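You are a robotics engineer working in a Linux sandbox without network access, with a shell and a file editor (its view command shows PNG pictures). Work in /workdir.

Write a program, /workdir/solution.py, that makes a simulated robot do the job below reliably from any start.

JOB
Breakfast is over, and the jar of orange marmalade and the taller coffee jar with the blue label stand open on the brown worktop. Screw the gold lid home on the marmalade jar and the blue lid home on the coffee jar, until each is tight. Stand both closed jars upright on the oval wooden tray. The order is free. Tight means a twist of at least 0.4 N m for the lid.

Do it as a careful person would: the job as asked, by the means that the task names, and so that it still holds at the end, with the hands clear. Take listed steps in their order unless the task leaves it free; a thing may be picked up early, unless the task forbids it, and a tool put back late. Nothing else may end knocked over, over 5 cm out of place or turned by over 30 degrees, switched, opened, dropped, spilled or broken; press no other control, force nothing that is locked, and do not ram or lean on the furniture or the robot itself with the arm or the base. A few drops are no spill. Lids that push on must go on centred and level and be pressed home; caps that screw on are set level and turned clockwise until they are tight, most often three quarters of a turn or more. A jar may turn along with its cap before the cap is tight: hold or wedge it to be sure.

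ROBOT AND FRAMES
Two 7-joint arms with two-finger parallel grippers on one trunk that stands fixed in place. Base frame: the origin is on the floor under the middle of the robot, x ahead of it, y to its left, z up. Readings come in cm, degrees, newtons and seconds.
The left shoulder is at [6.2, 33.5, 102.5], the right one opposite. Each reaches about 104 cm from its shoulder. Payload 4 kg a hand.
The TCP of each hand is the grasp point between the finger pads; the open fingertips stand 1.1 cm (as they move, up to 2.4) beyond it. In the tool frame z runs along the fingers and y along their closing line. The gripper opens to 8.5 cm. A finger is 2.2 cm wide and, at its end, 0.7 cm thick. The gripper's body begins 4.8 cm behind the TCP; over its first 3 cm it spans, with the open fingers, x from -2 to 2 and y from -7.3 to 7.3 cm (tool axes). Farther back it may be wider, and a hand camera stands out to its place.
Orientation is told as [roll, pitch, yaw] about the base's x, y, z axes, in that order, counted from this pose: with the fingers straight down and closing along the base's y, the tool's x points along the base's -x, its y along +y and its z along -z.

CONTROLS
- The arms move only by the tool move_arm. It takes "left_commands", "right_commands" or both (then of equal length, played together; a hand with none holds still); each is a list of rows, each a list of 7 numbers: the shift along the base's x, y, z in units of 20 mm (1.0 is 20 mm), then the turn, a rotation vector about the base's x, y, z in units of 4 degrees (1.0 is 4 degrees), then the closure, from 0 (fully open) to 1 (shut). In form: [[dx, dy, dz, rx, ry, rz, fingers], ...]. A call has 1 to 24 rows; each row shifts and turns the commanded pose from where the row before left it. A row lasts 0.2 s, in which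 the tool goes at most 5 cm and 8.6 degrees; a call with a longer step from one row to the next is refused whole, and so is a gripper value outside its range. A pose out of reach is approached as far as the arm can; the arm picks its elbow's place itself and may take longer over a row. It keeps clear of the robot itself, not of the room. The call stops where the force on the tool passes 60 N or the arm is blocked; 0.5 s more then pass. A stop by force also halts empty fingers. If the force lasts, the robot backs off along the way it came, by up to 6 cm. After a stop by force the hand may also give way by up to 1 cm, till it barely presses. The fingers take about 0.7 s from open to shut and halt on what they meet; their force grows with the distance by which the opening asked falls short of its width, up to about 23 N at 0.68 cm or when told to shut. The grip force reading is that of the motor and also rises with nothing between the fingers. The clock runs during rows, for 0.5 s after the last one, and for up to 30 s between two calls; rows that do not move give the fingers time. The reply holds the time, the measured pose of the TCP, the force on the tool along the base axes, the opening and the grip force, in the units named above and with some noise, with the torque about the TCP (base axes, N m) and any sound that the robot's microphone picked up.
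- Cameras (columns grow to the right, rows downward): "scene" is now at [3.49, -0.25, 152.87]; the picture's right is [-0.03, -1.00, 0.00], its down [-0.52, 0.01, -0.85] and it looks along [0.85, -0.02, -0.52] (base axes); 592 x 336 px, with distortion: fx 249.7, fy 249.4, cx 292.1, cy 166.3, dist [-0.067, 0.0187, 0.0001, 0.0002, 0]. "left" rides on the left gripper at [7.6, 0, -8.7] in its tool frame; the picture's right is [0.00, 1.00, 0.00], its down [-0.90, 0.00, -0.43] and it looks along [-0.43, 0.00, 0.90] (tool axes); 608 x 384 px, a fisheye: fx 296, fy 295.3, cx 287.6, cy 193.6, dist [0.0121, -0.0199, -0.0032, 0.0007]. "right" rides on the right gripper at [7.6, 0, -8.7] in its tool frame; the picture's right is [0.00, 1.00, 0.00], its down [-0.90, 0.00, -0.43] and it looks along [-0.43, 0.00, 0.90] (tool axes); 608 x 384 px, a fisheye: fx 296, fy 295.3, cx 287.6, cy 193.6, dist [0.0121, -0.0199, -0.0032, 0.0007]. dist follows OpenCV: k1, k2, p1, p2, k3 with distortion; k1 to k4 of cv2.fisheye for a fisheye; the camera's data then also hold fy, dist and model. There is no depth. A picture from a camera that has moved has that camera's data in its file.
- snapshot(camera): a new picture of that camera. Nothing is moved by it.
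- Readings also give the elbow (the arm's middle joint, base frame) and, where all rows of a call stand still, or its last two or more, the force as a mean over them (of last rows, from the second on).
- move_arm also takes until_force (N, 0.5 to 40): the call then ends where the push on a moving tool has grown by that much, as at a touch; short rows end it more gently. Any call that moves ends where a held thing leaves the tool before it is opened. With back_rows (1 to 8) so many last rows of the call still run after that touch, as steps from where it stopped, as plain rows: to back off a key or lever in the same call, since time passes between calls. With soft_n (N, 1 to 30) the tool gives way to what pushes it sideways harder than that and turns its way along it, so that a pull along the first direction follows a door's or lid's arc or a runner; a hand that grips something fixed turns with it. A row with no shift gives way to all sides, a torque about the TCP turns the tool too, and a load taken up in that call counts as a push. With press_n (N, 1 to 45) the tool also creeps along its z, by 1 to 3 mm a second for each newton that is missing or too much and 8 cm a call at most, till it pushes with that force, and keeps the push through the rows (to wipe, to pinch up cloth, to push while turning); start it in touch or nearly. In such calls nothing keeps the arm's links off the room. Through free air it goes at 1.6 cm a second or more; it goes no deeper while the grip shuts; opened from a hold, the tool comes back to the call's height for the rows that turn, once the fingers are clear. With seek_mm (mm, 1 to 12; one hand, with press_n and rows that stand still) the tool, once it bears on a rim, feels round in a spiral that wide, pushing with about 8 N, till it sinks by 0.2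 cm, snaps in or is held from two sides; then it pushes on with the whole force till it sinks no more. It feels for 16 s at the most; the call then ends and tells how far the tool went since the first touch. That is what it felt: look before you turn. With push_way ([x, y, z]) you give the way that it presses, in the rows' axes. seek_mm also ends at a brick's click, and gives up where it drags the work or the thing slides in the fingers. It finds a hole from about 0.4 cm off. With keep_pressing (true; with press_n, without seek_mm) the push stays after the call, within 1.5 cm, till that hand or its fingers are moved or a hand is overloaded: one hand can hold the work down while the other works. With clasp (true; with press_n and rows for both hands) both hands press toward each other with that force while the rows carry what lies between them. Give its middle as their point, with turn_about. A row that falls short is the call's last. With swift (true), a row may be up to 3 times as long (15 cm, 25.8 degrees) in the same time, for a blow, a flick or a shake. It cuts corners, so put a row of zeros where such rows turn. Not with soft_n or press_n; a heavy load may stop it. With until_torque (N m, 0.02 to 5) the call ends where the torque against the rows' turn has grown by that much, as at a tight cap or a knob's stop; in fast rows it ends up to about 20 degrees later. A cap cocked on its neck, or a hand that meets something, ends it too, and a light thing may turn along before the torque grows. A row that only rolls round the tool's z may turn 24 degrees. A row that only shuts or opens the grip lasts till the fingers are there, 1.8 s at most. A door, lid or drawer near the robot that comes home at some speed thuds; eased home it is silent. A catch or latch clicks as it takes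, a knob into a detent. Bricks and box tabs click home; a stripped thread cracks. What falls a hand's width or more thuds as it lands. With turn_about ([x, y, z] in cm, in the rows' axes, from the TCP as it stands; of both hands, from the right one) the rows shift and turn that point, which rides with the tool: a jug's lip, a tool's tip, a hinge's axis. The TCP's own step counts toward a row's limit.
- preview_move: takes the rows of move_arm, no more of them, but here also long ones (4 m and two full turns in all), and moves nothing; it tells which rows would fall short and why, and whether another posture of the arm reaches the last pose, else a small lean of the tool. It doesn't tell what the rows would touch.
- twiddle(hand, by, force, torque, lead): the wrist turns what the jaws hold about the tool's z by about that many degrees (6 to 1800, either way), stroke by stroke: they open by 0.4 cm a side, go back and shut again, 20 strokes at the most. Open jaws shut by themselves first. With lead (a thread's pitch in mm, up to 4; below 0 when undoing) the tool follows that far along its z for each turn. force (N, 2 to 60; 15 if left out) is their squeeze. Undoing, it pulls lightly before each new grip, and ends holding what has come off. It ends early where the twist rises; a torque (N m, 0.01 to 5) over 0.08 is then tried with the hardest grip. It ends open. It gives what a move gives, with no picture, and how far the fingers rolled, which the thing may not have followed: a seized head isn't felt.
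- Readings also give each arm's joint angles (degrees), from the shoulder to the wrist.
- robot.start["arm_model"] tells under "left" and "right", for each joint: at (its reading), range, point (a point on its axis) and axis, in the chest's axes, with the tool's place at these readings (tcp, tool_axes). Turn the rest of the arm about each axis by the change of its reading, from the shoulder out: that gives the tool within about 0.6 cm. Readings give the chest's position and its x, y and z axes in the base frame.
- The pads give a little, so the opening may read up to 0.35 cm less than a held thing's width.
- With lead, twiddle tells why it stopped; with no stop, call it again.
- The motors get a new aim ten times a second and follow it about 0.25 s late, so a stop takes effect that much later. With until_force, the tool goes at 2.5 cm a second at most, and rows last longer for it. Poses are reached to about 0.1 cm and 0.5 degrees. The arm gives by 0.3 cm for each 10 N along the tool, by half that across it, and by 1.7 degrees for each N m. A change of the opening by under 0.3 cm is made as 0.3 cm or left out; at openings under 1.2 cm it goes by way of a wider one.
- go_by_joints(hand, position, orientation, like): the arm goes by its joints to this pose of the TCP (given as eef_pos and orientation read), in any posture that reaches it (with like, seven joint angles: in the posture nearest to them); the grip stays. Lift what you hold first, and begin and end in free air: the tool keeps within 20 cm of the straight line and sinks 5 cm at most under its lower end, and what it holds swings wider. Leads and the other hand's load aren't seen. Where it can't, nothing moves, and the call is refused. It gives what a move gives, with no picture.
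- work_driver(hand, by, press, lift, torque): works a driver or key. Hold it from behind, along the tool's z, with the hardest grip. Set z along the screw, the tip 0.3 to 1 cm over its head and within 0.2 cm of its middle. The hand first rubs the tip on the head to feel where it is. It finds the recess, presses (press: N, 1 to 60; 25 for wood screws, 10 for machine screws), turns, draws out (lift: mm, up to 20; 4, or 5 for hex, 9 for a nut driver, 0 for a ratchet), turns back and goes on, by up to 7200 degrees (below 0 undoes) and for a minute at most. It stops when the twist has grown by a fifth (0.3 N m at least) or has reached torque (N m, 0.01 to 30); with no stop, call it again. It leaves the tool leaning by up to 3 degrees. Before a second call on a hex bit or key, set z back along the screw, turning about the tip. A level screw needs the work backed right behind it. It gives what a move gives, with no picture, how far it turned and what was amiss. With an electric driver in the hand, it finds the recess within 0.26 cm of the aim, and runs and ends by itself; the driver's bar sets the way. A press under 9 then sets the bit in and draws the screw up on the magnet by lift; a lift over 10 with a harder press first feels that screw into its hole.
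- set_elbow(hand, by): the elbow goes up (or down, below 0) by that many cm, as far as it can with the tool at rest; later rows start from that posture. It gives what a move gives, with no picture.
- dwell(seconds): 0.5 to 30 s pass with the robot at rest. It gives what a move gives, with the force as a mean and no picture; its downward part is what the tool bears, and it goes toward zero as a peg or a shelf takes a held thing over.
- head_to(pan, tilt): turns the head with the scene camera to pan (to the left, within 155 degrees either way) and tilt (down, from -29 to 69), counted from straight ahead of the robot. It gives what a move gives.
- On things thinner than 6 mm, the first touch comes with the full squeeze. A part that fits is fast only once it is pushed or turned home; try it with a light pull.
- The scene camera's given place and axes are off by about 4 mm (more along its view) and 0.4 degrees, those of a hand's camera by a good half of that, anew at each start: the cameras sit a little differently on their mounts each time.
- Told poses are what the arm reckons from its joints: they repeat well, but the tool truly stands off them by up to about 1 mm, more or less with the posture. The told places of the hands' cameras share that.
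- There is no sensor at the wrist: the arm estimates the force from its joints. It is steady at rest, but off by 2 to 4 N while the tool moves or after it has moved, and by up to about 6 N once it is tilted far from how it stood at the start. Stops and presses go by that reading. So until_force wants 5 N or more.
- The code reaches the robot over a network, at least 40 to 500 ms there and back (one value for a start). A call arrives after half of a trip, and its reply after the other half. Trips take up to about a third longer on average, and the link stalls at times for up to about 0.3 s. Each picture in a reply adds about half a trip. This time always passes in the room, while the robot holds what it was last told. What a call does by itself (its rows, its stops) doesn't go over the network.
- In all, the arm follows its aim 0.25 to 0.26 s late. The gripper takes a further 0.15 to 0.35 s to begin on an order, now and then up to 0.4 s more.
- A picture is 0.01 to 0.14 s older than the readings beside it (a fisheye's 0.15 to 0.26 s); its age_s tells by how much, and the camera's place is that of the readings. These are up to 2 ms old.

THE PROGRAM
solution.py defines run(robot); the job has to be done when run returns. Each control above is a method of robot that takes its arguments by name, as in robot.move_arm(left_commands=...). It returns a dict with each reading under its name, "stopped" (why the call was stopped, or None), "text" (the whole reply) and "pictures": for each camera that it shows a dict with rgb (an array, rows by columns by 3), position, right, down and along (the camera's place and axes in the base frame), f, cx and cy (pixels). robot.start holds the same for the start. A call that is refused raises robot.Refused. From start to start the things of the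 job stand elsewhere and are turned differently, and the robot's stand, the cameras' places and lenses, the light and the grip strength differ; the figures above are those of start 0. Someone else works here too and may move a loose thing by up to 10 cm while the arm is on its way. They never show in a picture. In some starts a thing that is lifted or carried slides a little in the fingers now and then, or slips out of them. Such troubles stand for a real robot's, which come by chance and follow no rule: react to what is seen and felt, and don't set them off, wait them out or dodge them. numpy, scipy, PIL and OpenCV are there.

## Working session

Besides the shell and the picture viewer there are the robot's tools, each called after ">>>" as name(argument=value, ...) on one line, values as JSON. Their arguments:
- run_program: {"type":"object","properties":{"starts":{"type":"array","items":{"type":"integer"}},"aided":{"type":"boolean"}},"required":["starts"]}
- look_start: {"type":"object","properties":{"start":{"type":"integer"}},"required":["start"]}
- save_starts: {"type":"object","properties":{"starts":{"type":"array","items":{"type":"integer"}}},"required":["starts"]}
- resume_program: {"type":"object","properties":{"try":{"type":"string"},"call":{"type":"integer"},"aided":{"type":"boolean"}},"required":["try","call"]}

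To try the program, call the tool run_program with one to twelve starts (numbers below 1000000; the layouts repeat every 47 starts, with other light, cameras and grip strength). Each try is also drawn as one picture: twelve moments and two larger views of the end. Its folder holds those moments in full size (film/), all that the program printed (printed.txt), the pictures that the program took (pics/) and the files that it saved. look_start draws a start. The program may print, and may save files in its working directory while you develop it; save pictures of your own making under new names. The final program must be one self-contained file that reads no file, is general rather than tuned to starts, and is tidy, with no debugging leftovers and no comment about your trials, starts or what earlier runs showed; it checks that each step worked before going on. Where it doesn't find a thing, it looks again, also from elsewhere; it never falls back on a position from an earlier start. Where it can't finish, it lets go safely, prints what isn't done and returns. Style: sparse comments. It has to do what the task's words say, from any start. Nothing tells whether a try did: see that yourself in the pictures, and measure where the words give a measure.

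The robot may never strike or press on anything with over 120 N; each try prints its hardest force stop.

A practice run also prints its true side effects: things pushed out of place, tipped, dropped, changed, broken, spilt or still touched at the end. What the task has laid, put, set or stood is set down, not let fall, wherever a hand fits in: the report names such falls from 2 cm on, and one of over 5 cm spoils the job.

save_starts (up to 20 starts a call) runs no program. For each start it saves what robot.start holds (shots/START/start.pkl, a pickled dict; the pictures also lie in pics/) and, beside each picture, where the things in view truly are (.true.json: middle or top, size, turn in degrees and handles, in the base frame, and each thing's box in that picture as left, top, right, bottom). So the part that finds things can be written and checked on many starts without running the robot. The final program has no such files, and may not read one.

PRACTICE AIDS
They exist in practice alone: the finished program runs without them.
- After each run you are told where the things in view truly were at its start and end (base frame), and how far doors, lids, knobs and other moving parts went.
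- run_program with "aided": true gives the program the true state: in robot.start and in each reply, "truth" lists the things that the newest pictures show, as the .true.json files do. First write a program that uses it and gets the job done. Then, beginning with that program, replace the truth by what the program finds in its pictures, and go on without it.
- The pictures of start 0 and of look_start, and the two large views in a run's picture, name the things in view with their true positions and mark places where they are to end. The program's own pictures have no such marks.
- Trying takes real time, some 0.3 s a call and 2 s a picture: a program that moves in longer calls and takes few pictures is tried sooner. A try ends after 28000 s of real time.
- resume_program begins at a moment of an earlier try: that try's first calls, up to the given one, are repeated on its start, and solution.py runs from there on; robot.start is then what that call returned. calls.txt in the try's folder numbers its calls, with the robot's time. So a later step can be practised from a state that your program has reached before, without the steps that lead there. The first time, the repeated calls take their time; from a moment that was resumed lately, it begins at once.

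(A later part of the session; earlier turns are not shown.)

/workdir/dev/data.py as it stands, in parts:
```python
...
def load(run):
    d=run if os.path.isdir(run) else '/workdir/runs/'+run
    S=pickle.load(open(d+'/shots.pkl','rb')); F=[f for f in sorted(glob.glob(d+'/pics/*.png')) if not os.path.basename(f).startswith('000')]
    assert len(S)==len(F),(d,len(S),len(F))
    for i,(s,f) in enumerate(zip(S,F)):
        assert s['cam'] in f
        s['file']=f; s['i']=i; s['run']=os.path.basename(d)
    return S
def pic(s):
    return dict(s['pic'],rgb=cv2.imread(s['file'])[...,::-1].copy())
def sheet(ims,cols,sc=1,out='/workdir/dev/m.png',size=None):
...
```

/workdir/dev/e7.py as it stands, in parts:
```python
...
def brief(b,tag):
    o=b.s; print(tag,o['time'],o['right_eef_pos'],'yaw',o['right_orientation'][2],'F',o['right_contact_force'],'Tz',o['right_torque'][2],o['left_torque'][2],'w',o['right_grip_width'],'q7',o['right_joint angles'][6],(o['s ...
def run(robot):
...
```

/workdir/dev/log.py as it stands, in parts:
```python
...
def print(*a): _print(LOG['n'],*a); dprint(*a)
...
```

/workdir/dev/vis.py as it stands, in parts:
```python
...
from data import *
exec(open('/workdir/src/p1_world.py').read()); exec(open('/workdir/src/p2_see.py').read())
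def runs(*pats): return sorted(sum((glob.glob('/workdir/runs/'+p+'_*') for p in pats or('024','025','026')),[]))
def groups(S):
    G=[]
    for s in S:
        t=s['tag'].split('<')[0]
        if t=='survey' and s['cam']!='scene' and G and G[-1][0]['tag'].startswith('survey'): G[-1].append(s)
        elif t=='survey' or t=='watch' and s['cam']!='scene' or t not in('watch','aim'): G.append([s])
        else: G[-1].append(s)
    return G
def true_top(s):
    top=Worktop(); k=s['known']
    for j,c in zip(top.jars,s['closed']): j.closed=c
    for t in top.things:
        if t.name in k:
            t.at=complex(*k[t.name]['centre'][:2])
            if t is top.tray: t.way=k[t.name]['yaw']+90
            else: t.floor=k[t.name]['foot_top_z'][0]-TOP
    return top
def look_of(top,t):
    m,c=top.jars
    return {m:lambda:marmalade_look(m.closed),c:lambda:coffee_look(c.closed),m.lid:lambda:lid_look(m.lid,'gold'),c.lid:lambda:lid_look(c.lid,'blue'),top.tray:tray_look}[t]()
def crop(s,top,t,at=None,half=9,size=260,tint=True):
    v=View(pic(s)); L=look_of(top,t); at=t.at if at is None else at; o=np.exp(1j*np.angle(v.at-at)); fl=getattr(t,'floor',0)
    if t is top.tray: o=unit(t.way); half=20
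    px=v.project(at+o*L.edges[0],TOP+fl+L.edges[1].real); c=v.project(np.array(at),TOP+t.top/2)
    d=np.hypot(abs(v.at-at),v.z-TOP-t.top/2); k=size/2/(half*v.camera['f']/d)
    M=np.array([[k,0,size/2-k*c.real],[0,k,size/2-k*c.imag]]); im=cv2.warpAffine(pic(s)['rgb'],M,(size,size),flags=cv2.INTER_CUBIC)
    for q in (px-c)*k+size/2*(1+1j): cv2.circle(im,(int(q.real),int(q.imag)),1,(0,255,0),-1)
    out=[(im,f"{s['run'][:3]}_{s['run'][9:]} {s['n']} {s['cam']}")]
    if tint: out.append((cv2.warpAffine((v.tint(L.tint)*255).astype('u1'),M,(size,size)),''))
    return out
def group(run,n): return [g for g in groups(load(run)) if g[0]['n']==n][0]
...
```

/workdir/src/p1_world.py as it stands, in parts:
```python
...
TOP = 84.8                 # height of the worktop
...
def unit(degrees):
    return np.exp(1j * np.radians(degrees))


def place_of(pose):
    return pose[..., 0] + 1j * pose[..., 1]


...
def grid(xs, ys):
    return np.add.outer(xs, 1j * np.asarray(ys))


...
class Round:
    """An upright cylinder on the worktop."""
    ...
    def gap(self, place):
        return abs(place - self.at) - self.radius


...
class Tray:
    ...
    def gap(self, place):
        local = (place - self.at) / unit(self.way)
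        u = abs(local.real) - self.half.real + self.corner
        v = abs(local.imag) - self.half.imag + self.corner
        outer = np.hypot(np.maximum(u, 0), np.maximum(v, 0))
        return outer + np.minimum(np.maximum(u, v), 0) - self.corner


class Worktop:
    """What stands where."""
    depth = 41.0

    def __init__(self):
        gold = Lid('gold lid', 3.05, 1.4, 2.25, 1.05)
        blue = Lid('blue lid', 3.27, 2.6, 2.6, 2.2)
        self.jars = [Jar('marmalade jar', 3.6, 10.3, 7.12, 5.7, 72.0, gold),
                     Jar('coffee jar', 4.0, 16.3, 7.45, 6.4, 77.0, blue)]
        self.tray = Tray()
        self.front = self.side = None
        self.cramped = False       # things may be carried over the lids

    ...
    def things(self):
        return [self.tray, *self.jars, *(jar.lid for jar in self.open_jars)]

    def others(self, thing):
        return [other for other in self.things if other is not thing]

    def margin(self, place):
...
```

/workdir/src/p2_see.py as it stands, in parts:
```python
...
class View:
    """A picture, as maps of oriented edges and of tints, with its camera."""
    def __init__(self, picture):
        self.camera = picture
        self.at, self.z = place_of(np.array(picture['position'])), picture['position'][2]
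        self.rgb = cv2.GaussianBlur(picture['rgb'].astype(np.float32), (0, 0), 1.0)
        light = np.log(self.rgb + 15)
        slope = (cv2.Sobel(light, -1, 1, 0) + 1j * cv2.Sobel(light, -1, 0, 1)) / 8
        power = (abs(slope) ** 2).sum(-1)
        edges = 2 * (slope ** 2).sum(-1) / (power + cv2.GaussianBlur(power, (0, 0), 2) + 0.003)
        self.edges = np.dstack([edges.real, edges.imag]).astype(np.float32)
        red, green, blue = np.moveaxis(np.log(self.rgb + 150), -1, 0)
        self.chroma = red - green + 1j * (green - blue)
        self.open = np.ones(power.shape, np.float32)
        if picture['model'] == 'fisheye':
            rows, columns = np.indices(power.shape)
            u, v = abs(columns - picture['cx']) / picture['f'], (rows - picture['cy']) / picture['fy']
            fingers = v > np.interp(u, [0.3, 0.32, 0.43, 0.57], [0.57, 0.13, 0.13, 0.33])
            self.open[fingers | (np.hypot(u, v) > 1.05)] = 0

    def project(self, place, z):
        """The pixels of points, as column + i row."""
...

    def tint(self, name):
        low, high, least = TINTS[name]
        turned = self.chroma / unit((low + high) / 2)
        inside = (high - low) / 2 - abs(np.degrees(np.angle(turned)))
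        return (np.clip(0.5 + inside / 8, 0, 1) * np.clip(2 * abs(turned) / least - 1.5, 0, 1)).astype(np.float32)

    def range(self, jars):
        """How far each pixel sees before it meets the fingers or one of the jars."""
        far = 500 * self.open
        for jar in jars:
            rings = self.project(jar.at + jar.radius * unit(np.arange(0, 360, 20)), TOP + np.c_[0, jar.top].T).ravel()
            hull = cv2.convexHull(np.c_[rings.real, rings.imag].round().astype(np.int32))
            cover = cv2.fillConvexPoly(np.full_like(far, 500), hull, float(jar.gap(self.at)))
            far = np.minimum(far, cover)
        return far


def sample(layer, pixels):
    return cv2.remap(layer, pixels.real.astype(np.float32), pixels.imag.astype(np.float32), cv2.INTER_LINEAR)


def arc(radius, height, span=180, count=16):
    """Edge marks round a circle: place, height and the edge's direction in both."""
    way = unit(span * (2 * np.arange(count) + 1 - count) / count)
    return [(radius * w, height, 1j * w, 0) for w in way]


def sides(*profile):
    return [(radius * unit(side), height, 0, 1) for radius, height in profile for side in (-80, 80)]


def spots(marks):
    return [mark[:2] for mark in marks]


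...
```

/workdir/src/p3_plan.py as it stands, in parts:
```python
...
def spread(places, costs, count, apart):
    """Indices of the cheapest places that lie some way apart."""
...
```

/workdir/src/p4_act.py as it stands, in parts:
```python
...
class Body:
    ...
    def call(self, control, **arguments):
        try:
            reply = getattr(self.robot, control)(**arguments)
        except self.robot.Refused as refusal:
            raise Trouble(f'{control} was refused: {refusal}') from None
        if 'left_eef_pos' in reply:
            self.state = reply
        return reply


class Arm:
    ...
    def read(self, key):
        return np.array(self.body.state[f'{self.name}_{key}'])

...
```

```bash
cd /workdir; cat dev/plan_test.py; python - <<'E'
import sys; sys.path.insert(0,'dev')
from vis import *
ims=[]
for r in runs()[::2]:
    g=groups(load(r))[0]; k=g[-1]['known']
    if 'salt' not in k: print(r,'no salt'); continue
    t=k['salt']; print(r[14:],t['centre'][:2],k['tray']['centre'][:2],k['blue lid']['centre'][:2],end=' | ')
    for s in g[:3]:
        v=View(pic(s)); at=complex(*t['centre'][:2]); o=np.exp(1j*np.angle(v.at-at)); U,Z=np.meshgrid(np.arange(-6,6,.1),np.arange(12,-3,-.1))
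        ims.append((sample(pic(s)['rgb'],v.project(at+1j*o*U,TOP+Z)),s['cam']))
sheet(ims,12,1,size=(120,150))
E
```

```text
import sys,json,time,numpy as np
exec(open('/workdir/src/p1_world.py').read()+open('/workdir/src/p3_plan.py').read())
STAND={0:(5,-5),2:(5,0),4:(0,-5),7:(0,0),8:(0,0),9:(0,0),11:(0,0),12:(0,-5),18:(0,0),19:(0,0),20:(0,-5),21:(0,-5),27:(0,0),33:(5,-5)}
def layout(s):
    th={}
    for c in ['scene','left','right']:
        for t in json.load(open(f'/workdir/shots/{s}/pics/000_{c}.true.json'))['things']:
            if 'size' in t: th[t['name']+(str(t['size'][2]) if t['name']=='lid' else '')]=t
    w=Worktop(); C=lambda n: complex(*th[n]['centre'][:2])
    off=C('lid2.6')-(67-19j) if 'lid2.6' in th else C('lid1.4')-(68-6j) if 'lid1.4' in th else complex(*STAND[s])
    w.jars[0].at=C('orange marmalade jar'); w.jars[1].at=C('coffee jar'); w.jars[0].lid.at=68-6j+off; w.jars[1].lid.at=67-19j+off
    w.tray.at=C('oval wooden tray'); w.tray.way=th['oval wooden tray']['yaw']+90
    w.front=59+off.real; w.side=-31.8+off.imag
    return w
def f(p): return f"({p[0]:.1f},{p[1]:.1f}|{p[3]:.0f})"
def play(w,rng=None):
    log=[]; moved=rng is None
    for n in range(12):
        if not moved and rng.random()<.5:
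            for _ in range(50):
                t=rng.choice([t for t in w.things if t is not w.tray and not(t in w.jars and w.served(t))]); p=t.at+rng.uniform(4,10)*unit(rng.uniform(0,360))
                if w.margin(p)>t.radius and min(o.gap(p) for o in w.others(t))>t.radius+1.5:
                    t.at=p; moved=True; log.append(f'MOVED {t.name} {p:.1f}'); break
        if all(w.served(j) for j in w.jars): return True,log
        try: h,t,r,c=plan_step(w)
        except Trouble: return False,log+['no room']
        t.at=place_of(r[-1]); t.floor=.6*(w.tray.gap(t.at)<0)
        if c: t.closed=True
        log.append(f"{'!'*w.cramped}{'CLOSE' if c else h[0]} {t.name[:4]} {f(r[0])}>{f(r[-1])}"+(f' l{r[0][4]:.0f}' if 0<r[0][4]<60 else ''))
    return False,log
if __name__=='__main__':
    seed=int(sys.argv[1]) if len(sys.argv)>1 else 0
    for s in range(37):
        t=time.time(); w=layout(s); ok,log=play(w,np.random.default_rng(seed*100+s) if seed else None)
        if not seed or not ok: print(s,ok,f'{time.time()-t:.1f}s',f'front {w.front:.0f} side {w.side:.0f}','; '.join(log),flush=True)
024_start10 [79.0, 33.9] [85.0, 12.3] [67.0, -19.0] | 024_start14 [61.4, 46.0] [87.2, 13.6] [67.0, -19.0] | 024_start5 [92.5, 46.0] [80.3, 16.5] [72.0, -19.0] | 025_start0 [84.0, 30.0] [84.0, 8.0] [72.0, -24.0] | 025_start12 [63.0, 41.0] [88.4, 7.1] [67.0, -24.0] | 025_start16 [69.9, 46.0] [79.0, 13.0] [67.0, -19.0] | 025_start18 [94.7, 46.0] [79.0, 13.0] [67.0, -19.0] | 025_start20 [88.7, 41.0] [86.7, 9.4] [67.0, -24.0] | 025_start7 [84.9, 41.0] [78.0, 12.5] [67.0, -24.0] | 026_start18 [94.7, 46.0] [79.0, 13.0] [67.0, -19.0] | 026_start22 [79.0, 38.6] [79.0, 13.0] [67.0, -19.0] | 026_start24 [74.0, 52.0] [70.5, 10.0] [62.0, -24.0] | 026_start26 [84.0, 33.0] [86.3, 13.7] [72.0, -19.0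] | 026_start29 [68.3, 46.0] [79.0, 13.0] [67.0, -19.0] | /workdir/runs/026_start33 no salt
```

View /workdir/dev/m.png

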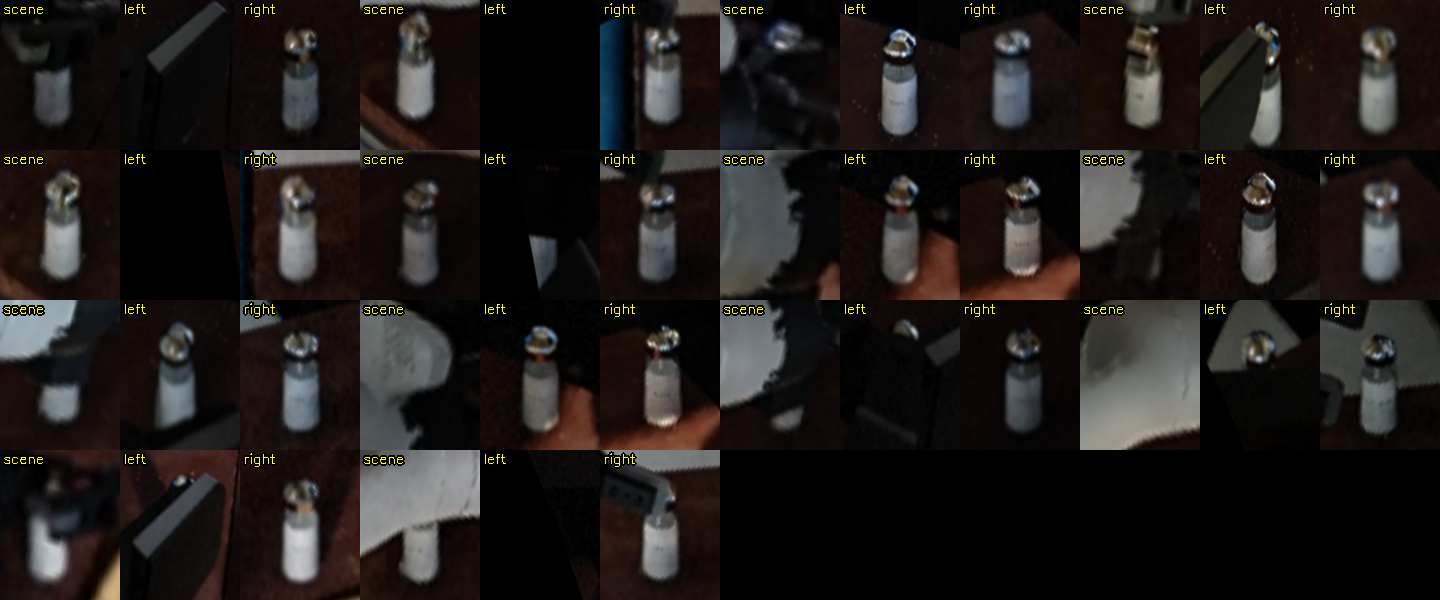

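```bash
cd /workdir; cp src/p2_see.py dev/p2_v1.py; python - <<'E'
s=open('src/p1_world.py').read()
s=s.replace("""        self.tray = Tray()
""","""        self.tray = Tray()
        self.salt = Round('salt shaker', 2.1, 8.8)
""")
s=s.replace("""        return [other for other in self.things if other is not thing]
""","""        return [other for other in (*self.things, self.salt) if other is not thing and other.at is not None]
""").replace("depth = 41.0","depth = 41.5")
open('src/p1_world.py','w').write(s)

s=open('src/p2_see.py').read()
s=s[:s.index('def spots(marks)')]+'''def band(radius, *heights):
    return [mark for height in heights for mark in arc(radius, height, 65, 5)]


class Look:
    """What a thing shows to a camera on its x side: edges, and spots with and without a tint."""

    def __init__(self, enough, edges, tint, weight, within, without=()):
        self.enough, self.edges, self.tint = enough, np.array(edges).T, tint
        self.spots = np.array([mark[:2] for mark in (*within, *without)]).T
        self.signs = weight * np.array([1 / len(within) for _ in within] + [-1 / len(without) for _ in without])


def lid_look(radius, height, tint):
    edges = arc(radius - 0.1, height - 0.1, count=24) + arc(radius, 0.1, 60, 6)
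    face = arc(0.8 * radius, height, count=10) + arc(0.35 * radius, height, count=3)
    return Look(0.85, edges, tint, 1.0, face, arc(radius + 1.2, 0, 90, 6) + arc(-radius - 1.2, height, 90, 6))


def tray_look():
    out = unit(np.arange(5, 360, 10))
    middle = Tray.half - Tray.corner * (1 + 1j)
    rim = middle.real * np.sign(out.real) + 1j * middle.imag * np.sign(out.imag) + Tray.corner * out
    rim, out = np.append(rim, grid([-4, 0, 4], [-Tray.half.imag, Tray.half.imag])), np.append(out, [-1j, 1j] * 3)
    return Look(0.8, [(p, 1.6, 1j * w, 0) for p, w in zip(rim, out)], 'wood', 1.0,
                [(p, 1) for p in np.append(rim - 2 * out, rim[::3] / 2)], [(p, 1) for p in rim + 2 * out])


def corner_look():
    steps = np.arange(1.5, 40, 2)
    line, inward = np.append(steps, 1j * steps), np.repeat([1j, 1], len(steps))
    return Look(0.7, [(p, 0, 1j * w, 0) for p, w in zip(line, inward)], 'brown', 1.0,
                [(p, 0) for p in np.append(line + inward, line + 3 * inward)],
                [(p, 0) for p in np.append(line - inward, line - 3 * inward)])


MARMALADE = sides(*((3.6, h) for h in np.arange(0.7, 7.5, 0.9))) + arc(3.55, 0.4, 70, 11) + arc(3.6, 6.15, 50, 7)
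COFFEE = (sides((4, 0.8), (4.05, 1.8), (4.05, 2.8), (4, 3.8), (3.85, 5), (3.7, 7.2), (3.8, 8.3), (3.9, 9.4),
                (3.9, 10.4), (3.8, 11.5)) + arc(3.95, 0.7, 70, 11) + arc(3.75, 8.3, 60, 6))
LOOKS = {
    'worktop corner': corner_look(),
    'tray': tray_look(),
    'gold lid': lid_look(3.05, 1.4, 'gold'),
    'blue lid': lid_look(3.27, 2.6, 'blue'),
    'marmalade jar': Look(0.36, MARMALADE + arc(2.65, 10.25, count=11) + arc(-2.6, 8, 80, 8),
                          'orange', 0.2, band(3.5, 0.9) + band(3.3, 6.8, 7.7)),
    'closed marmalade jar': Look(0.4, MARMALADE + arc(2.8, 10.5) + arc(3.0, 9.3, 60, 7),
                                 'gold', 0.2, arc(1.8, 10.6, count=6), band(3.5, 0.9, 7)),
    'coffee jar': Look(0.3, COFFEE + arc(2.95, 16.2, count=10) + arc(-2.6, 13.2, 80, 3) + sides((3, 14.5), (3, 15.6)),
                       'blue', 0.1, band(3.8, 2.5, 4.5, 7), band(3.8, 9.5, 11.5)),
    'closed coffee jar': Look(0.5, COFFEE + arc(3.1, 16.45) + arc(3.25, 13.85, 60, 6) + sides((3.25, 14.4), (3.25, 15.7)),
                              'blue', 0.3, arc(1.8, 16.5, count=6) + band(3.25, 15.2)),
    'salt shaker': Look(0.6, sides((1.8, 1), (1.8, 2), (1.7, 3), (1.6, 4)) + arc(1.7, 0.4, 70, 5) + arc(1.4, 4.7, 50, 2),
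                        'brown', 0.5, sides((3.2, 1), (3.2, 4)) + arc(3.2, 0, 60, 2), band(1.2, 1.5, 3.5)),
}


def match(views, look, solids, places, ways=None, floor=0.0):
    """How well the views show a look at each of the places, leaving out what the solids hide."""
    total = seen = 0.0
    for view in views:
        turn = (np.exp(1j * np.angle(view.at - places)) if ways is None else unit(ways))[..., None]
        far, base = view.range(solids), TOP + np.reshape(floor, (-1, 1))

        place, z = places[:, None] + turn * look.edges[0], base + look.edges[1].real
        visible = sample(far, view.project(place, z)) > abs(place - view.at)
        total += (view.edge(place, z, turn * look.edges[2], look.edges[3].real) * visible).mean(1)
        seen += visible.mean(1)

        place = places[:, None] + turn * look.spots[0]
        pixels = view.project(place, base + look.spots[1].real)
        total += (sample(view.tint(look.tint), pixels) * (sample(far, pixels) > abs(place - view.at))) @ look.signs
    return total / (seen + 0.5)


def square(half, step):
    steps = np.arange(-half, half + step / 2, step)
    return grid(steps, steps).ravel()


def summit(score, places, step):
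    """The highest score near the places, which lie a step apart, and where it is."""
    peaks = places[spread(places, -score(places), 5, 2.5 * step)]
    for half in (step, step / 3):
        around = peaks[:, None] + square(half, half / 4)
        scores = score(around.ravel()).reshape(around.shape)
        peaks = around[np.arange(len(peaks)), scores.argmax(1)]
    return scores.max(), peaks[scores.max(1).argmax()]


class Eyes:
    def __init__(self, body, top):
        self.body, self.top = body, top

    def take(self, *cameras):
        return [View(self.body.call('snapshot', camera=name)['pictures'][name]) for name in cameras]

    def find_edges(self, views):
        look = LOOKS['worktop corner']
        score, corner = summit(lambda places: match(views, look, [], places, 0), 58 - 33j + square(20, 1), 1)
        if score > look.enough:
            self.top.front, self.top.side = corner.real, corner.imag
        return score > look.enough

    def find_tray(self, views, places):
        """How far the best match exceeds what is enough, its place and its way."""
        look, ways = LOOKS['tray'], np.arange(0, 180, 15)
        jars = [jar for jar in self.top.jars if jar.at is not None]
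        for step in (0.6, 0.2, 0.1):
            places, ways = (both.ravel() for both in np.meshgrid(places, ways))
            scores = match(views, look, jars, places, ways)
            place, way = places[scores.argmax()], ways[scores.argmax()]
            places, ways = place + square(3 * step, step), way + 5 * step * np.arange(-4, 5)
        return scores.max() - look.enough, place, way

    def find(self, views, thing, others, places, step):
        """How far the best match exceeds what is enough, and its place."""
        tray, solids = self.top.tray, [other for other in others if isinstance(other, Round)]
        look = LOOKS['closed ' * getattr(thing, 'closed', False) + thing.name]

        def score(at):
            room = np.min([abs(tray.gap(at) + 0.3), *(solid.gap(at) for solid in solids)], 0) > thing.radius - 1.5
            return room * match(views, look, solids, at, floor=tray.inside * (tray.gap(at) < 0)) - look.enough

        return summit(score, places, step)
'''
s=s.replace('''    def tint(self, name):''','''    def edge(self, place, z, way, rise=0.0):
        """1 where an edge runs through a point the given way, -1 where one crosses it, 0 where there is none."""
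        pixels = self.project(place, z)
        along = self.project(place + 0.05 * way, z + 0.05 * rise) - pixels
        return -(sample(self.edges, pixels).view(np.complex64)[..., 0] * np.exp(-2j * np.angle(along))).real

    def tint(self, name):''')
s=s.replace('''    def range(self, jars):
        """How far each pixel sees before it meets the fingers or one of the jars."""''','''    def range(self, solids):
        """How far each pixel sees before it meets the fingers or one of the solids."""''').replace("for jar in jars:\n            rings","for solid in solids:\n            rings").replace("jar.at + jar.radius * unit(np.arange(0, 360, 20)), TOP + np.c_[0, jar.top].T","solid.at + solid.radius * unit(np.arange(0, 360, 20)), TOP + np.c_[0, solid.top].T").replace("float(jar.gap(self.at))","float(solid.gap(self.at))")
open('src/p2_see.py','w').write(s)
s=open('dev/vis.py').read()
s=s.replace("exec(open('/workdir/src/p2_see.py').read())","exec(open('/workdir/src/p2_see.py').read()); exec(open('/workdir/src/p3_plan.py').read())")
a=s.index("    m,c=top.jars\n    return {m:"); b=s.index("def crop")
s=s[:a]+"    return LOOKS['closed '*getattr(t,'closed',False)+t.name]\n"+s[b:]
s=s.replace("    return top\n","    if 'salt' in k: top.salt.at=complex(*k['salt']['centre'][:2])\n    return top\n")
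open('dev/vis.py','w').write(s)
E
cat > dev/v5.py <<'E'
from vis import *
from multiprocessing import Pool
def one(r):
    out=[]; corner=None
    for g in groups(load(r)):
        if not g[0]['tag'].startswith('survey'): continue
        top=true_top(g[-1]); V=[View(pic(s)) for s in g]; E=Eyes(None,top); m,c=top.jars; key=(r[14:],g[0]['n'])
        if corner is None:
            corner=c.lid.at-8.2-13.2j; L=LOOKS['worktop corner']; f=lambda p:match(V,L,[],p,0); P=58-33j+square(20,1)
            a,p=summit(f,P,1); out.append(('corner',*key,a-L.enough,summit(f,P[abs(P-corner)>3],1)[0]-L.enough,p-corner,0))
        P=corner+grid(np.arange(8,34,2),np.arange(10,75,2)).ravel(); t0=time.time()
        a,p,w=E.find_tray(V,P); out.append(('tray',*key,a,((w-top.tray.way+90)%180-90)/100,p-top.tray.at,time.time()-t0))
        P=corner+grid(np.arange(2,41,.7),np.arange(2,66,.7)).ravel()
        for t in [*top.things[1:],top.salt]:
            if t.at is None or t is top.salt and len(g)==3: continue
            if t is top.salt: P=P+20j
            t0=time.time(); a,p=E.find(V,t,top.others(t),P[abs(P-t.at)<1.5],.7); b,q=E.find(V,t,top.others(t),P[abs(P-t.at)>3.5],.7)
            out.append(('closed '*getattr(t,'closed',0)+t.name,*key,a,b,p-t.at,time.time()-t0))
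    return out
def report(O):
    for n in sorted({o[0] for o in O}):
        A=[o for o in O if o[0]==n]; p=lambda v:np.percentile(v,[0,5,50,95,100]).round(2)
        print(n,len(A),'true',p([o[3] for o in A]),'false',p([o[4] for o in A]),'err',p([abs(o[5]) for o in A])[2:],np.mean([o[5] for o in A]).round(2),'t',round(np.mean([o[6] for o in A]),2),'| worst',*[f'{o[1]}:{o[2]}' for o in (min(A,key=lambda o:o[3]),max(A,key=lambda o:o[4]),max(A,key=lambda o:abs(o[5])))])
if __name__=='__main__': report(sum(Pool(2).map(one,runs()),[]))
E
cd dev; time python v5.py
```

```text
multiprocessing.pool.RemoteTraceback: 
"""
Traceback (most recent call last):
  File "/workdir/dev/v5.py", line 17, in one
    t0=time.time(); a,p=E.find(V,t,top.others(t),P[abs(P-t.at)<1.5],.7); b,q=E.find(V,t,top.others(t),P[abs(P-t.at)>3.5],.7)
                        ~~~~~~^^^^^^^^^^^^^^^^^^^^^^^^^^^^^^^^^^^^^^^^^
  File "<string>", line 205, in find
  File "<string>", line 163, in summit
  File "<string>", line 203, in score
  File "<string>", line 146, in match
  File "<string>", line 68, in sample
cv2.error: OpenCV(4.12.0) /io/opencv/modules/imgproc/src/imgwarp.cpp:1703: error: (-215:Assertion failed) !_map1.empty() in function 'remap'

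"""

The above exception was the direct cause of the following exception:

Traceback (most recent call last):
  File "/workdir/dev/v5.py", line 24, in <module>
    if __name__=='__main__': report(sum(Pool(2).map(one,runs()),[]))
                                        ~~~~~~~~~~~^^^^^^^^^^^^
cv2.error: OpenCV(4.12.0) /io/opencv/modules/imgproc/src/imgwarp.cpp:1703: error: (-215:Assertion failed) !_map1.empty() in function 'remap'


real	2m4.311s
user	3m53.749s
sys	0m10.204s
```

```bash
cd /workdir/dev; sed -i 's/P\[abs(P-t.at)<1.5\]/t.at+.3+.3j+square(1.05,.7)/' v5.py; time python v5.py
```

```text
blue lid 124 true [0.48 0.6  0.8  0.98 1.01] false [-0.58 -0.53 -0.27 -0.16 -0.15] err [0.25 0.65 0.88] (-0.02+0.13j) t 0.2 | worst 026_start34:29 026_start33:4 025_start12:29
closed coffee jar 79 true [0.13 0.17 0.32 0.44 0.48] false [-0.26 -0.26 -0.18 -0.07 -0.04] err [0.26 0.57 1.13] (0.05+0.16j) t 0.26 | worst 026_start26:264 026_start34:96 024_start14:169
closed marmalade jar 115 true [0.   0.09 0.19 0.33 0.42] false [-0.21 -0.2  -0.16 -0.08 -0.02] err [0.34 0.68 1.  ] (0.15+0.22j) t 0.25 | worst 024_start14:149 026_start33:235 025_start19:109
coffee jar 124 true [-0.02  0.01  0.17  0.29  0.32] false [-0.13 -0.12 -0.08 -0.04 -0.02] err [0.35 0.69 1.07] (0.08+0.12j) t 0.28 | worst 025_start11:79 025_start7:29 026_start34:4
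corner 30 true [0.48 0.5  0.75 0.94 1.  ] false [0.09 0.11 0.29 0.46 0.47] err [0.24 0.45 0.79] (0.01-0.08j) t 0.0 | worst 024_start5:4 025_start17:4 026_start34:4
gold lid 88 true [0.39 0.43 0.6  0.81 0.84] false [-0.52 -0.49 -0.33 -0.2  -0.14] err [0.32 0.6  0.73] (-0.1+0.16j) t 0.21 | worst 026_start34:29 026_start33:147 025_start12:131
marmalade jar 88 true [0.05 0.08 0.29 0.41 0.51] false [-0.17 -0.16 -0.11 -0.03  0.07] err [0.31 0.78 1.12] (-0.02+0.24j) t 0.3 | worst 026_start34:29 025_start7:29 026_start26:147
salt shaker 31 true [0.19 0.23 0.52 0.79 0.79] false [-0.24 -0.23 -0.11  0.42  0.45] err [0.38 0.87 1.34] (-0.11+0.01j) t 0.21 | worst 026_start27:4 026_start25:4 026_start24:4
tray 203 true [0.43 0.59 0.82 1.   1.13] false [-0.04 -0.02  0.    0.02  0.03] err [0.28 0.81 1.44] (0.04+0.15j) t 0.33 | worst 025_start4:235 025_start15:173 024_start14:68
real	2m16.387s
user	4m9.867s
sys	0m10.342s
```

```bash
cd /workdir/dev; python - <<'E'
from vis import *
ims=[]
for r,n,k in (('025_start11',79,1),('024_start14',149,0),('026_start34',29,0),('026_start18',31,1)):
    g=group(r,n); top=true_top(g[-1]); t=top.jars[k]
    for s in g[:3]:
        ims+=crop(s,top,t,tint=False); v=View(pic(s)); sc=summit(lambda P:match([v],look_of(top,t),top.others(t)[1:],P,floor=t.floor),t.at+square(.7,.7),.7); print(r,s['cam'],round(sc[0],2),np.round(sc[1]-t.at,1))
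g=group('025_start7',29); top=true_top(g[-1]); V=[View(pic(s)) for s in g]; E=Eyes(None,top); t=top.jars[0]; P=t.at+square(30,.7); b,q=E.find(V,t,top.others(t),P[(abs(P-t.at)>3.5)&(P.imag>-36)&(P.real<100)&(P.real>60)],.7); print(b,q,t.at,top.jars[1].at)
for s in g[:3]: ims+=crop(s,top,t,at=q,tint=False)
g=group('026_start25',4); top=true_top(g[-1]); V=[View(pic(s)) for s in g]; E=Eyes(None,top); t=top.salt; P=85+25j+square(30,.7); b,q=E.find(V,t,top.others(t),P[(abs(P-t.at)>3.5)&(P.real<105)&(P.real>65)],.7); print(b,q,t.at,top.tray.at)
for s in g[:3]: ims+=crop(s,top,t,at=q,tint=False)
sheet(ims,6,1,size=(260,260))
E
```

```text
025_start11 scene 0.25 (-0.1+1.4j)
025_start11 left 0.32 (-0.5-0.6j)
025_start11 right 0.34 (-0.1-0.1j)
024_start14 scene 0.35 (1.6+0.6j)
024_start14 left 0.61 (0.2-0.2j)
024_start14 right 0.42 (0.7+0.9j)
026_start34 scene 0.58 (1.6-0.9j)
026_start34 left 0.39 (0.6-1.1j)
026_start34 right 0.65 (-0.6+0.8j)
026_start18 scene 0.24 (-0.8-0.6j)
026_start18 left 0.28 (-0.6+0.4j)
026_start18 right 0.43 (0.1+0.1j)
0.05543734114733251 (94.96666666666663-10.908333333333363j) (92.3-11.3j) (85.7-26.3j)
-0.1982961703050226 (74.71666666666664+6.783333333333322j) (65.7+41j) (88.7+13.4j)
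```

View /workdir/dev/m.png

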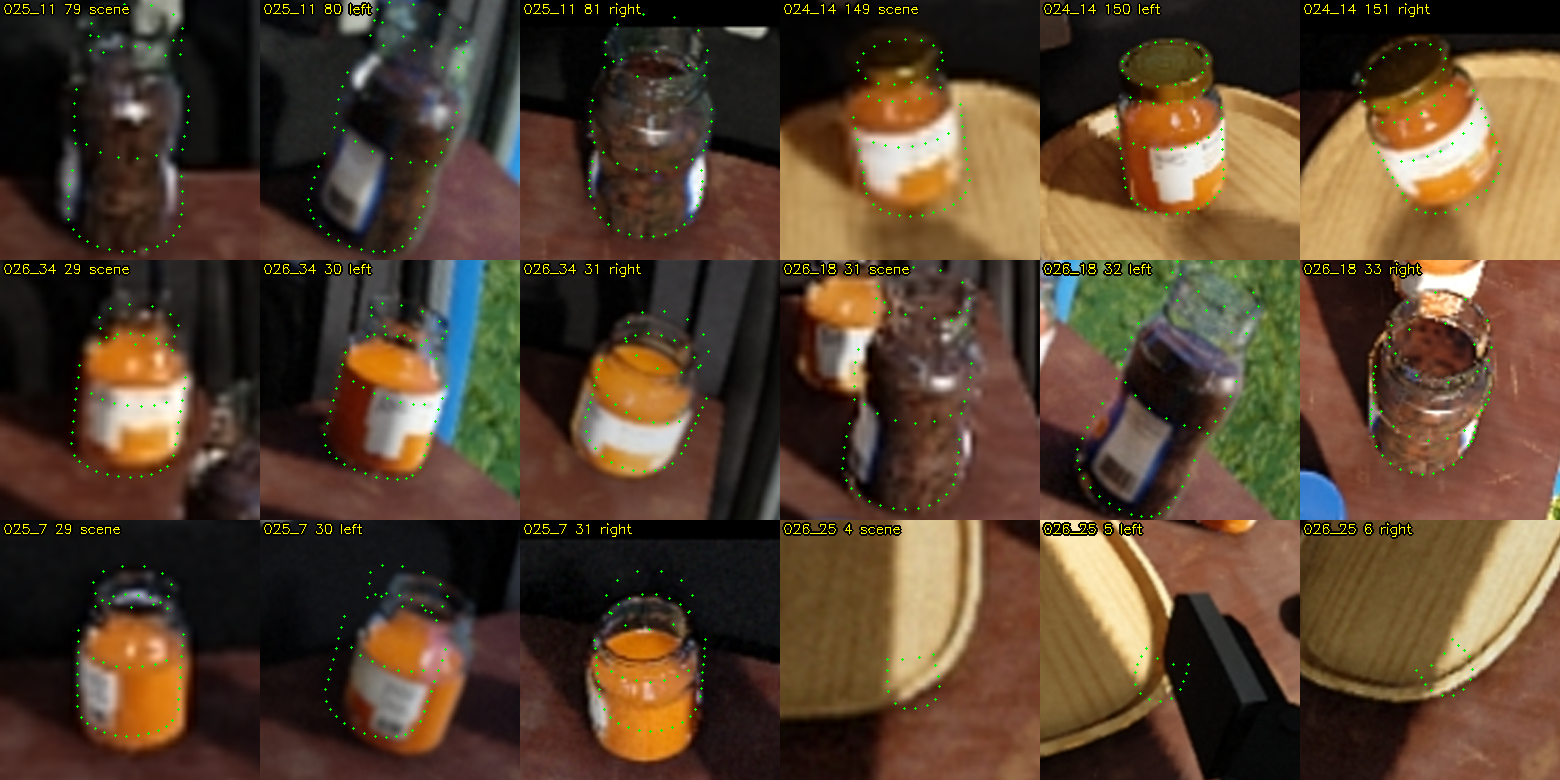

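```bash
cd /workdir/dev; cat > v6.py <<'E'
from vis import *
from multiprocessing import Pool
PAR=[(1.0,15,2,.003,1),(.7,15,2,.003,1),(.7,15,2,.001,1),(1,15,2,.001,1),(1,30,2,.0005,1),(1,15,4,.001,1),(.7,15,4,.001,1),(1,15,2,.0003,1),(1,15,2,.001,0),(1,15,2,.001,3),(1,15,2,.001,10),(.7,15,3,.001,4),(1.4,15,3,.0005,4)]
def setup(v,rgb,sig,off,nb,fl,cw):
    light=np.log(cv2.GaussianBlur(rgb.astype('f4'),(0,0),sig)+off); m=light.mean(-1,keepdims=True); light=m+np.sqrt(cw)*(light-m); light=light.astype('f4')
    sl=(cv2.Sobel(light,-1,1,0)+1j*cv2.Sobel(light,-1,0,1))/8; p=(abs(sl)**2).sum(-1); e=2*(sl**2).sum(-1)/(p+cv2.GaussianBlur(p,(0,0),nb)+fl); v.edges=np.dstack([e.real,e.imag]).astype('f4')
def one(r):
    out=[]; corner=None
    for g in [g for g in groups(load(r)) if g[0]['tag'].startswith('survey')][:3]:
        top=true_top(g[-1]); V=[View(pic(s)) for s in g[:3]]; E=Eyes(None,top); m,c=top.jars
        if corner is None: corner=c.lid.at-8.2-13.2j
        if c.closed: continue
        P=corner+grid(np.arange(2,41,.7),np.arange(2,66,.7)).ravel(); P=P[abs(P-c.at)>4.5]; L=look_of(top,c); o=top.others(c)[1:]
        P=P[np.min([abs(top.tray.gap(P)+.3)]+[x.gap(P) for x in o],0)>2.5]
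        P=P[np.argsort(-match(V,L,o,P,floor=.6*(top.tray.gap(P)<0)))[:500]]; res=[]
        for par in PAR:
            for v in V: setup(v,v.camera['rgb'],*par)
            res.append((E.find(V,c,top.others(c),c.at+square(.7,.7),.7)[0]+.3,E.find(V,c,top.others(c),P,.7)[0]+.3))
        out.append(res)
    return out
if __name__=='__main__':
    O=np.array(sum(Pool(2).map(one,runs()),[]))
    for par,x in zip(PAR,O.transpose(1,2,0)): print(par,np.percentile(x[0],[0,5,20,50]).round(3),np.percentile(x[1],[50,95,100]).round(3),'ratio',np.percentile(x[0]/x[1],[0,5,20,50]).round(2))
E
time python v6.py
```

```text
(1.0, 15, 2, 0.003, 1) [0.269 0.295 0.358 0.439] [0.216 0.256 0.273] ratio [1.26 1.37 1.63 2.11]
(0.7, 15, 2, 0.003, 1) [0.275 0.303 0.371 0.441] [0.21  0.251 0.273] ratio [1.18 1.5  1.69 2.12]
(0.7, 15, 2, 0.001, 1) [0.278 0.306 0.375 0.446] [0.218 0.261 0.279] ratio [1.13 1.41 1.64 2.04]
(1, 15, 2, 0.001, 1) [0.275 0.299 0.363 0.446] [0.228 0.26  0.281] ratio [1.22 1.33 1.57 2.02]
(1, 30, 2, 0.0005, 1) [0.276 0.3   0.361 0.447] [0.23  0.262 0.287] ratio [1.2  1.32 1.55 2.02]
(1, 15, 4, 0.001, 1) [0.296 0.321 0.391 0.478] [0.235 0.293 0.306] ratio [1.26 1.33 1.63 2.1 ]
(0.7, 15, 4, 0.001, 1) [0.29  0.32  0.404 0.473] [0.23  0.28  0.302] ratio [1.15 1.43 1.71 2.13]
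(1, 15, 2, 0.0003, 1) [0.277 0.301 0.365 0.449] [0.232 0.267 0.285] ratio [1.18 1.3  1.51 1.97]
(1, 15, 2, 0.001, 0) [0.248 0.282 0.353 0.414] [0.222 0.261 0.277] ratio [1.13 1.27 1.5  1.92]
(1, 15, 2, 0.001, 3) [0.295 0.315 0.372 0.473] [0.224 0.268 0.283] ratio [1.27 1.35 1.62 2.08]
(1, 15, 2, 0.001, 10) [0.321 0.331 0.387 0.482] [0.225 0.272 0.288] ratio [1.31 1.44 1.72 2.15]
(0.7, 15, 3, 0.001, 4) [0.307 0.328 0.403 0.496] [0.226 0.276 0.299] ratio [1.24 1.35 1.73 2.18]
(1.4, 15, 3, 0.0005, 4) [0.309 0.323 0.362 0.478] [0.236 0.293 0.301] ratio [1.24 1.29 1.53 2.1 ]
real	1m58.194s
user	3m39.248s
sys	0m3.486s
```

```bash
cd /workdir; python - <<'E'
s=open('src/p2_see.py').read()
s=s.replace("(0, 0), 1.0)\n        light = np.log(self.rgb + 15)\n","(0, 0), 0.85)\n        light = np.log(self.rgb + 15)\n        light += 1.8 * (light - light.mean(-1, keepdims=True))      # colour counts more than shade\n")
open('src/p2_see.py','w').write(s)
E
cd dev; cat > v7.py <<'E'
from vis import *
from multiprocessing import Pool
def target(top,s):
    ax=s['pic']; st=s['state']; tcp=np.array(st[s['cam']+'_eef_pos']); z=Rotation.from_euler('xyz',st[s['cam']+'_orientation'],degrees=True).as_matrix()[:,2]*-1
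    return min((t for t in top.things[1:] if t.at is not None),key=lambda t:abs(place_of(tcp+z*t.look_back)-t.at))
def one(r):
    out=[]; rng=np.random.default_rng(0)
    for g in groups(load(r)):
        if not g[0]['tag'].startswith('watch') or len(g)<3: continue
        top=true_top(g[-1]); V=[View(pic(s)) for s in g]; E=Eyes(None,top); t=target(top,g[2]); key=(r[14:],g[0]['n']); nm=lambda t:'closed '*getattr(t,'closed',0)+t.name
        H=[V[0],V[2]]; w=place_of(V[2].camera['along']); w=np.exp(1j*np.angle(w))
        a,p=E.find(H,t,top.others(t),t.at+complex(*rng.normal(0,.4,2))+square(1.6,.4),.4); P=t.at+square(10,.7)
        b,_=E.find(H,t,top.others(t),P[abs(P-t.at)>4],.7); e=(p-t.at)/w
        out.append(('aim '+nm(t),*key,a,b,e,0)); out.append(('aimlat '+nm(t),*key,E.find(V[2:],t,top.others(t),p+square(.2,.2),.2)[0],E.find(V[2:],t,top.others(t),P[abs(P-t.at)>4],.7)[0],1j*e.imag,0))
        for u in top.things[1:]:
            P=u.at+square(10,.7); W=[V[0],V[1],V[2]]
            a,p=E.find(W,u,top.others(u),u.at+square(.7,.7),.7); b,_=E.find(W,u,top.others(u),P[abs(P-u.at)>3.5],.7); out.append(('watch '+nm(u),*key,a,b,p-u.at,0))
    return out
if __name__=='__main__':
    from v5 import report
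    O=sum(Pool(2).map(one,runs()),[]); report(O); pickle.dump(O,open('aim.pkl','wb'))
E
time python v7.py
```

```text
aim blue lid 45 true [0.69 0.7  0.77 0.83 0.83] false [-0.68 -0.65 -0.54 -0.32 -0.25] err [0.24 0.57 0.64] (0.07-0.16j) t 0.0 | worst 024_start2:135 025_start7:138 026_start34:14
aim closed coffee jar 29 true [0.24 0.27 0.32 0.38 0.41] false [-0.2  -0.16 -0.09 -0.05 -0.04] err [0.31 0.47 0.49] (0.02+0.01j) t 0.0 | worst 026_start33:131 025_start20:196 026_start22:183
aim closed marmalade jar 30 true [0.2  0.22 0.37 0.42 0.43] false [-0.19 -0.16 -0.08 -0.03 -0.02] err [0.32 0.5  0.53] (-0.02+0.09j) t 0.0 | worst 025_start11:83 024_start6:89 026_start22:108
aim coffee jar 45 true [0.15 0.17 0.27 0.33 0.36] false [-0.12 -0.11 -0.06  0.    0.01] err [0.3  0.55 0.58] (0.03+0.06j) t 0.0 | worst 025_start15:93 024_start6:109 025_start11:105
aim gold lid 42 true [0.04 0.28 0.65 0.75 0.77] false [-0.68 -0.62 -0.28 -0.17 -0.11] err [0.31 0.61 0.7 ] (0.05-0.23j) t 0.0 | worst 025_start16:57 026_start24:99 026_start34:185
aim marmalade jar 41 true [0.23 0.27 0.35 0.45 0.47] false [-0.1  -0.08 -0.05  0.    0.03] err [0.3  0.49 0.73] (0.02+0.07j) t 0.0 | worst 025_start16:33 025_start12:115 026_start34:141
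aimlat blue lid 45 true [0.41 0.41 0.51 0.59 0.6 ] false [-0.65 -0.64 -0.51 -0.31 -0.24] err [0.21 0.46 0.61] -0.16j t 0.0 | worst 025_start4:57 025_start0:274 026_start34:14
aimlat closed coffee jar 29 true [0.06 0.07 0.13 0.21 0.24] false [-0.17 -0.16 -0.11 -0.05 -0.03] err [0.13 0.35 0.39] 0.01j t 0.0 | worst 026_start33:131 025_start16:171 026_start26:151
aimlat closed marmalade jar 30 true [0.05 0.09 0.21 0.26 0.34] false [-0.16 -0.13 -0.08 -0.03 -0.  ] err [0.22 0.39 0.52] 0.09j t 0.0 | worst 025_start11:83 026_start26:248 026_start26:248
aimlat coffee jar 45 true [0.07 0.08 0.15 0.2  0.27] false [-0.15 -0.12 -0.08 -0.01  0.01] err [0.15 0.42 0.48] 0.06j t 0.0 | worst 025_start4:34 025_start17:133 026_start26:75
aimlat gold lid 42 true [-0.05  0.15  0.4   0.54  0.55] false [-0.69 -0.56 -0.3  -0.06  0.02] err [0.23 0.52 0.67] -0.23j t 0.0 | worst 025_start4:158 026_start34:185 026_start34:185
aimlat marmalade jar 41 true [0.06 0.13 0.23 0.31 0.33] false [-0.15 -0.14 -0.08 -0.    0.03] err [0.19 0.42 0.72] 0.07j t 0.0 | worst 025_start16:33 025_start9:52 026_start34:141
watch blue lid 175 true [-0.75 -0.03  0.67  0.88  0.92] false [-0.63 -0.5  -0.25  0.02  0.11] err [0.34 1.31 2.15] (0.01+0.17j) t 0.0 | worst 026_start24:55 026_start21:55 026_start24:55
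watch closed coffee jar 57 true [-0.3  -0.2   0.25  0.38  0.4 ] false [-0.32 -0.27 -0.13  0.1   0.15] err [0.37 1.65 1.68] (0.29+0.14j) t 0.0 | worst 026_start34:162 026_start34:141 026_start34:162
watch closed marmalade jar 108 true [-0.36 -0.29  0.1   0.33  0.35] false [-0.27 -0.24 -0.16 -0.06 -0.  ] err [0.5  1.59 2.31] (0.25+0.26j) t 0.0 | worst 025_start7:114 025_start9:241 025_start11:105
watch coffee jar 175 true [-0.13 -0.05  0.15  0.3   0.35] false [-0.16 -0.14 -0.09 -0.01  0.16] err [0.35 1.12 1.65] (0.07+0.03j) t 0.0 | worst 026_start25:154 025_start7:93 026_start26:33
watch gold lid 124 true [-0.77 -0.64  0.45  0.78  0.85] false [-0.69 -0.6  -0.43 -0.1  -0.07] err [0.39 1.43 2.31] (-0.14+0.2j) t 0.0 | worst 025_start4:92 026_start33:76 026_start26:151
watch marmalade jar 124 true [-0.2  -0.08  0.19  0.39  0.48] false [-0.23 -0.18 -0.1   0.01  0.04] err [0.37 1.04 1.59] (0.01+0.12j) t 0.0 | worst 026_start23:14 026_start26:14 026_start33:14
real	1m20.449s
user	2m27.291s
sys	0m2.026s
```

```bash
cd /workdir/dev; cat moved.py | head -30; python - <<'E'
from vis import *
import json
for r in runs():
    n=int(r.split('start')[1]); th={}
    for c in ['scene','left','right']:
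        for t in json.load(open(f'/workdir/shots/{n}/pics/000_{c}.true.json'))['things']:
            if 'size' in t: th[{'orange marmalade jar':'marmalade jar','oval wooden tray':'tray','salt shaker':'salt'}.get(t['name'],t['name']) if t['name']!='lid' else 'blue lid' if t['size'][2]>2 else 'gold lid']=t
    S=load(r); k=S[4]['known']; e=S[-1]['known']
    d={a:round(float(np.linalg.norm(np.subtract(th[a]['centre'],k[a]['centre']))),1) for a in th if a in k}
    d2={a:round(float(np.linalg.norm(np.subtract(e[a]['centre'],k[a]['centre']))),1) for a in ('salt','tray') if a in k}
    print(n,{a:b for a,b in d.items() if b>.2},{a:b for a,b in d2.items() if b>.2},end='; ')
E
```

```text
import sys,json,glob,numpy as np
sys.path.insert(0,'/workdir/dev'); from data import *
for d in sys.argv[1:]:
    S=load(d); s=int(d.split('start')[-1])%47; th={}
    for c in ['scene','left','right']:
        for t in json.load(open(f'/workdir/shots/{s}/pics/000_{c}.true.json'))['things']:
            if 'size' in t:
                n=t['name']; n={'orange marmalade jar':'marmalade jar','oval wooden tray':'tray'}.get(n,n)
                if n=='lid': n='blue lid' if t['size'][2]>2 else 'gold lid'
                th[n]=t
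    k=S[4]['known']
    print(d,{n:round(float(np.linalg.norm(np.subtract(k[n]['centre'],th[n]['centre']))),1) for n in k if n in th})
10 {} {}; 13 {} {}; 14 {} {}; 2 {} {}; 5 {} {}; 6 {} {}; 0 {} {}; 11 {} {}; 12 {} {}; 15 {} {}; 16 {} {}; 17 {} {}; 18 {} {}; 19 {} {}; 20 {} {}; 4 {} {}; 7 {} {}; 9 {} {}; 18 {} {}; 21 {} {}; 22 {} {}; 23 {} {}; 24 {} {}; 25 {} {}; 26 {} {}; 27 {} {}; 29 {} {}; 31 {} {}; 33 {} {}; 34 {} {}; 
```

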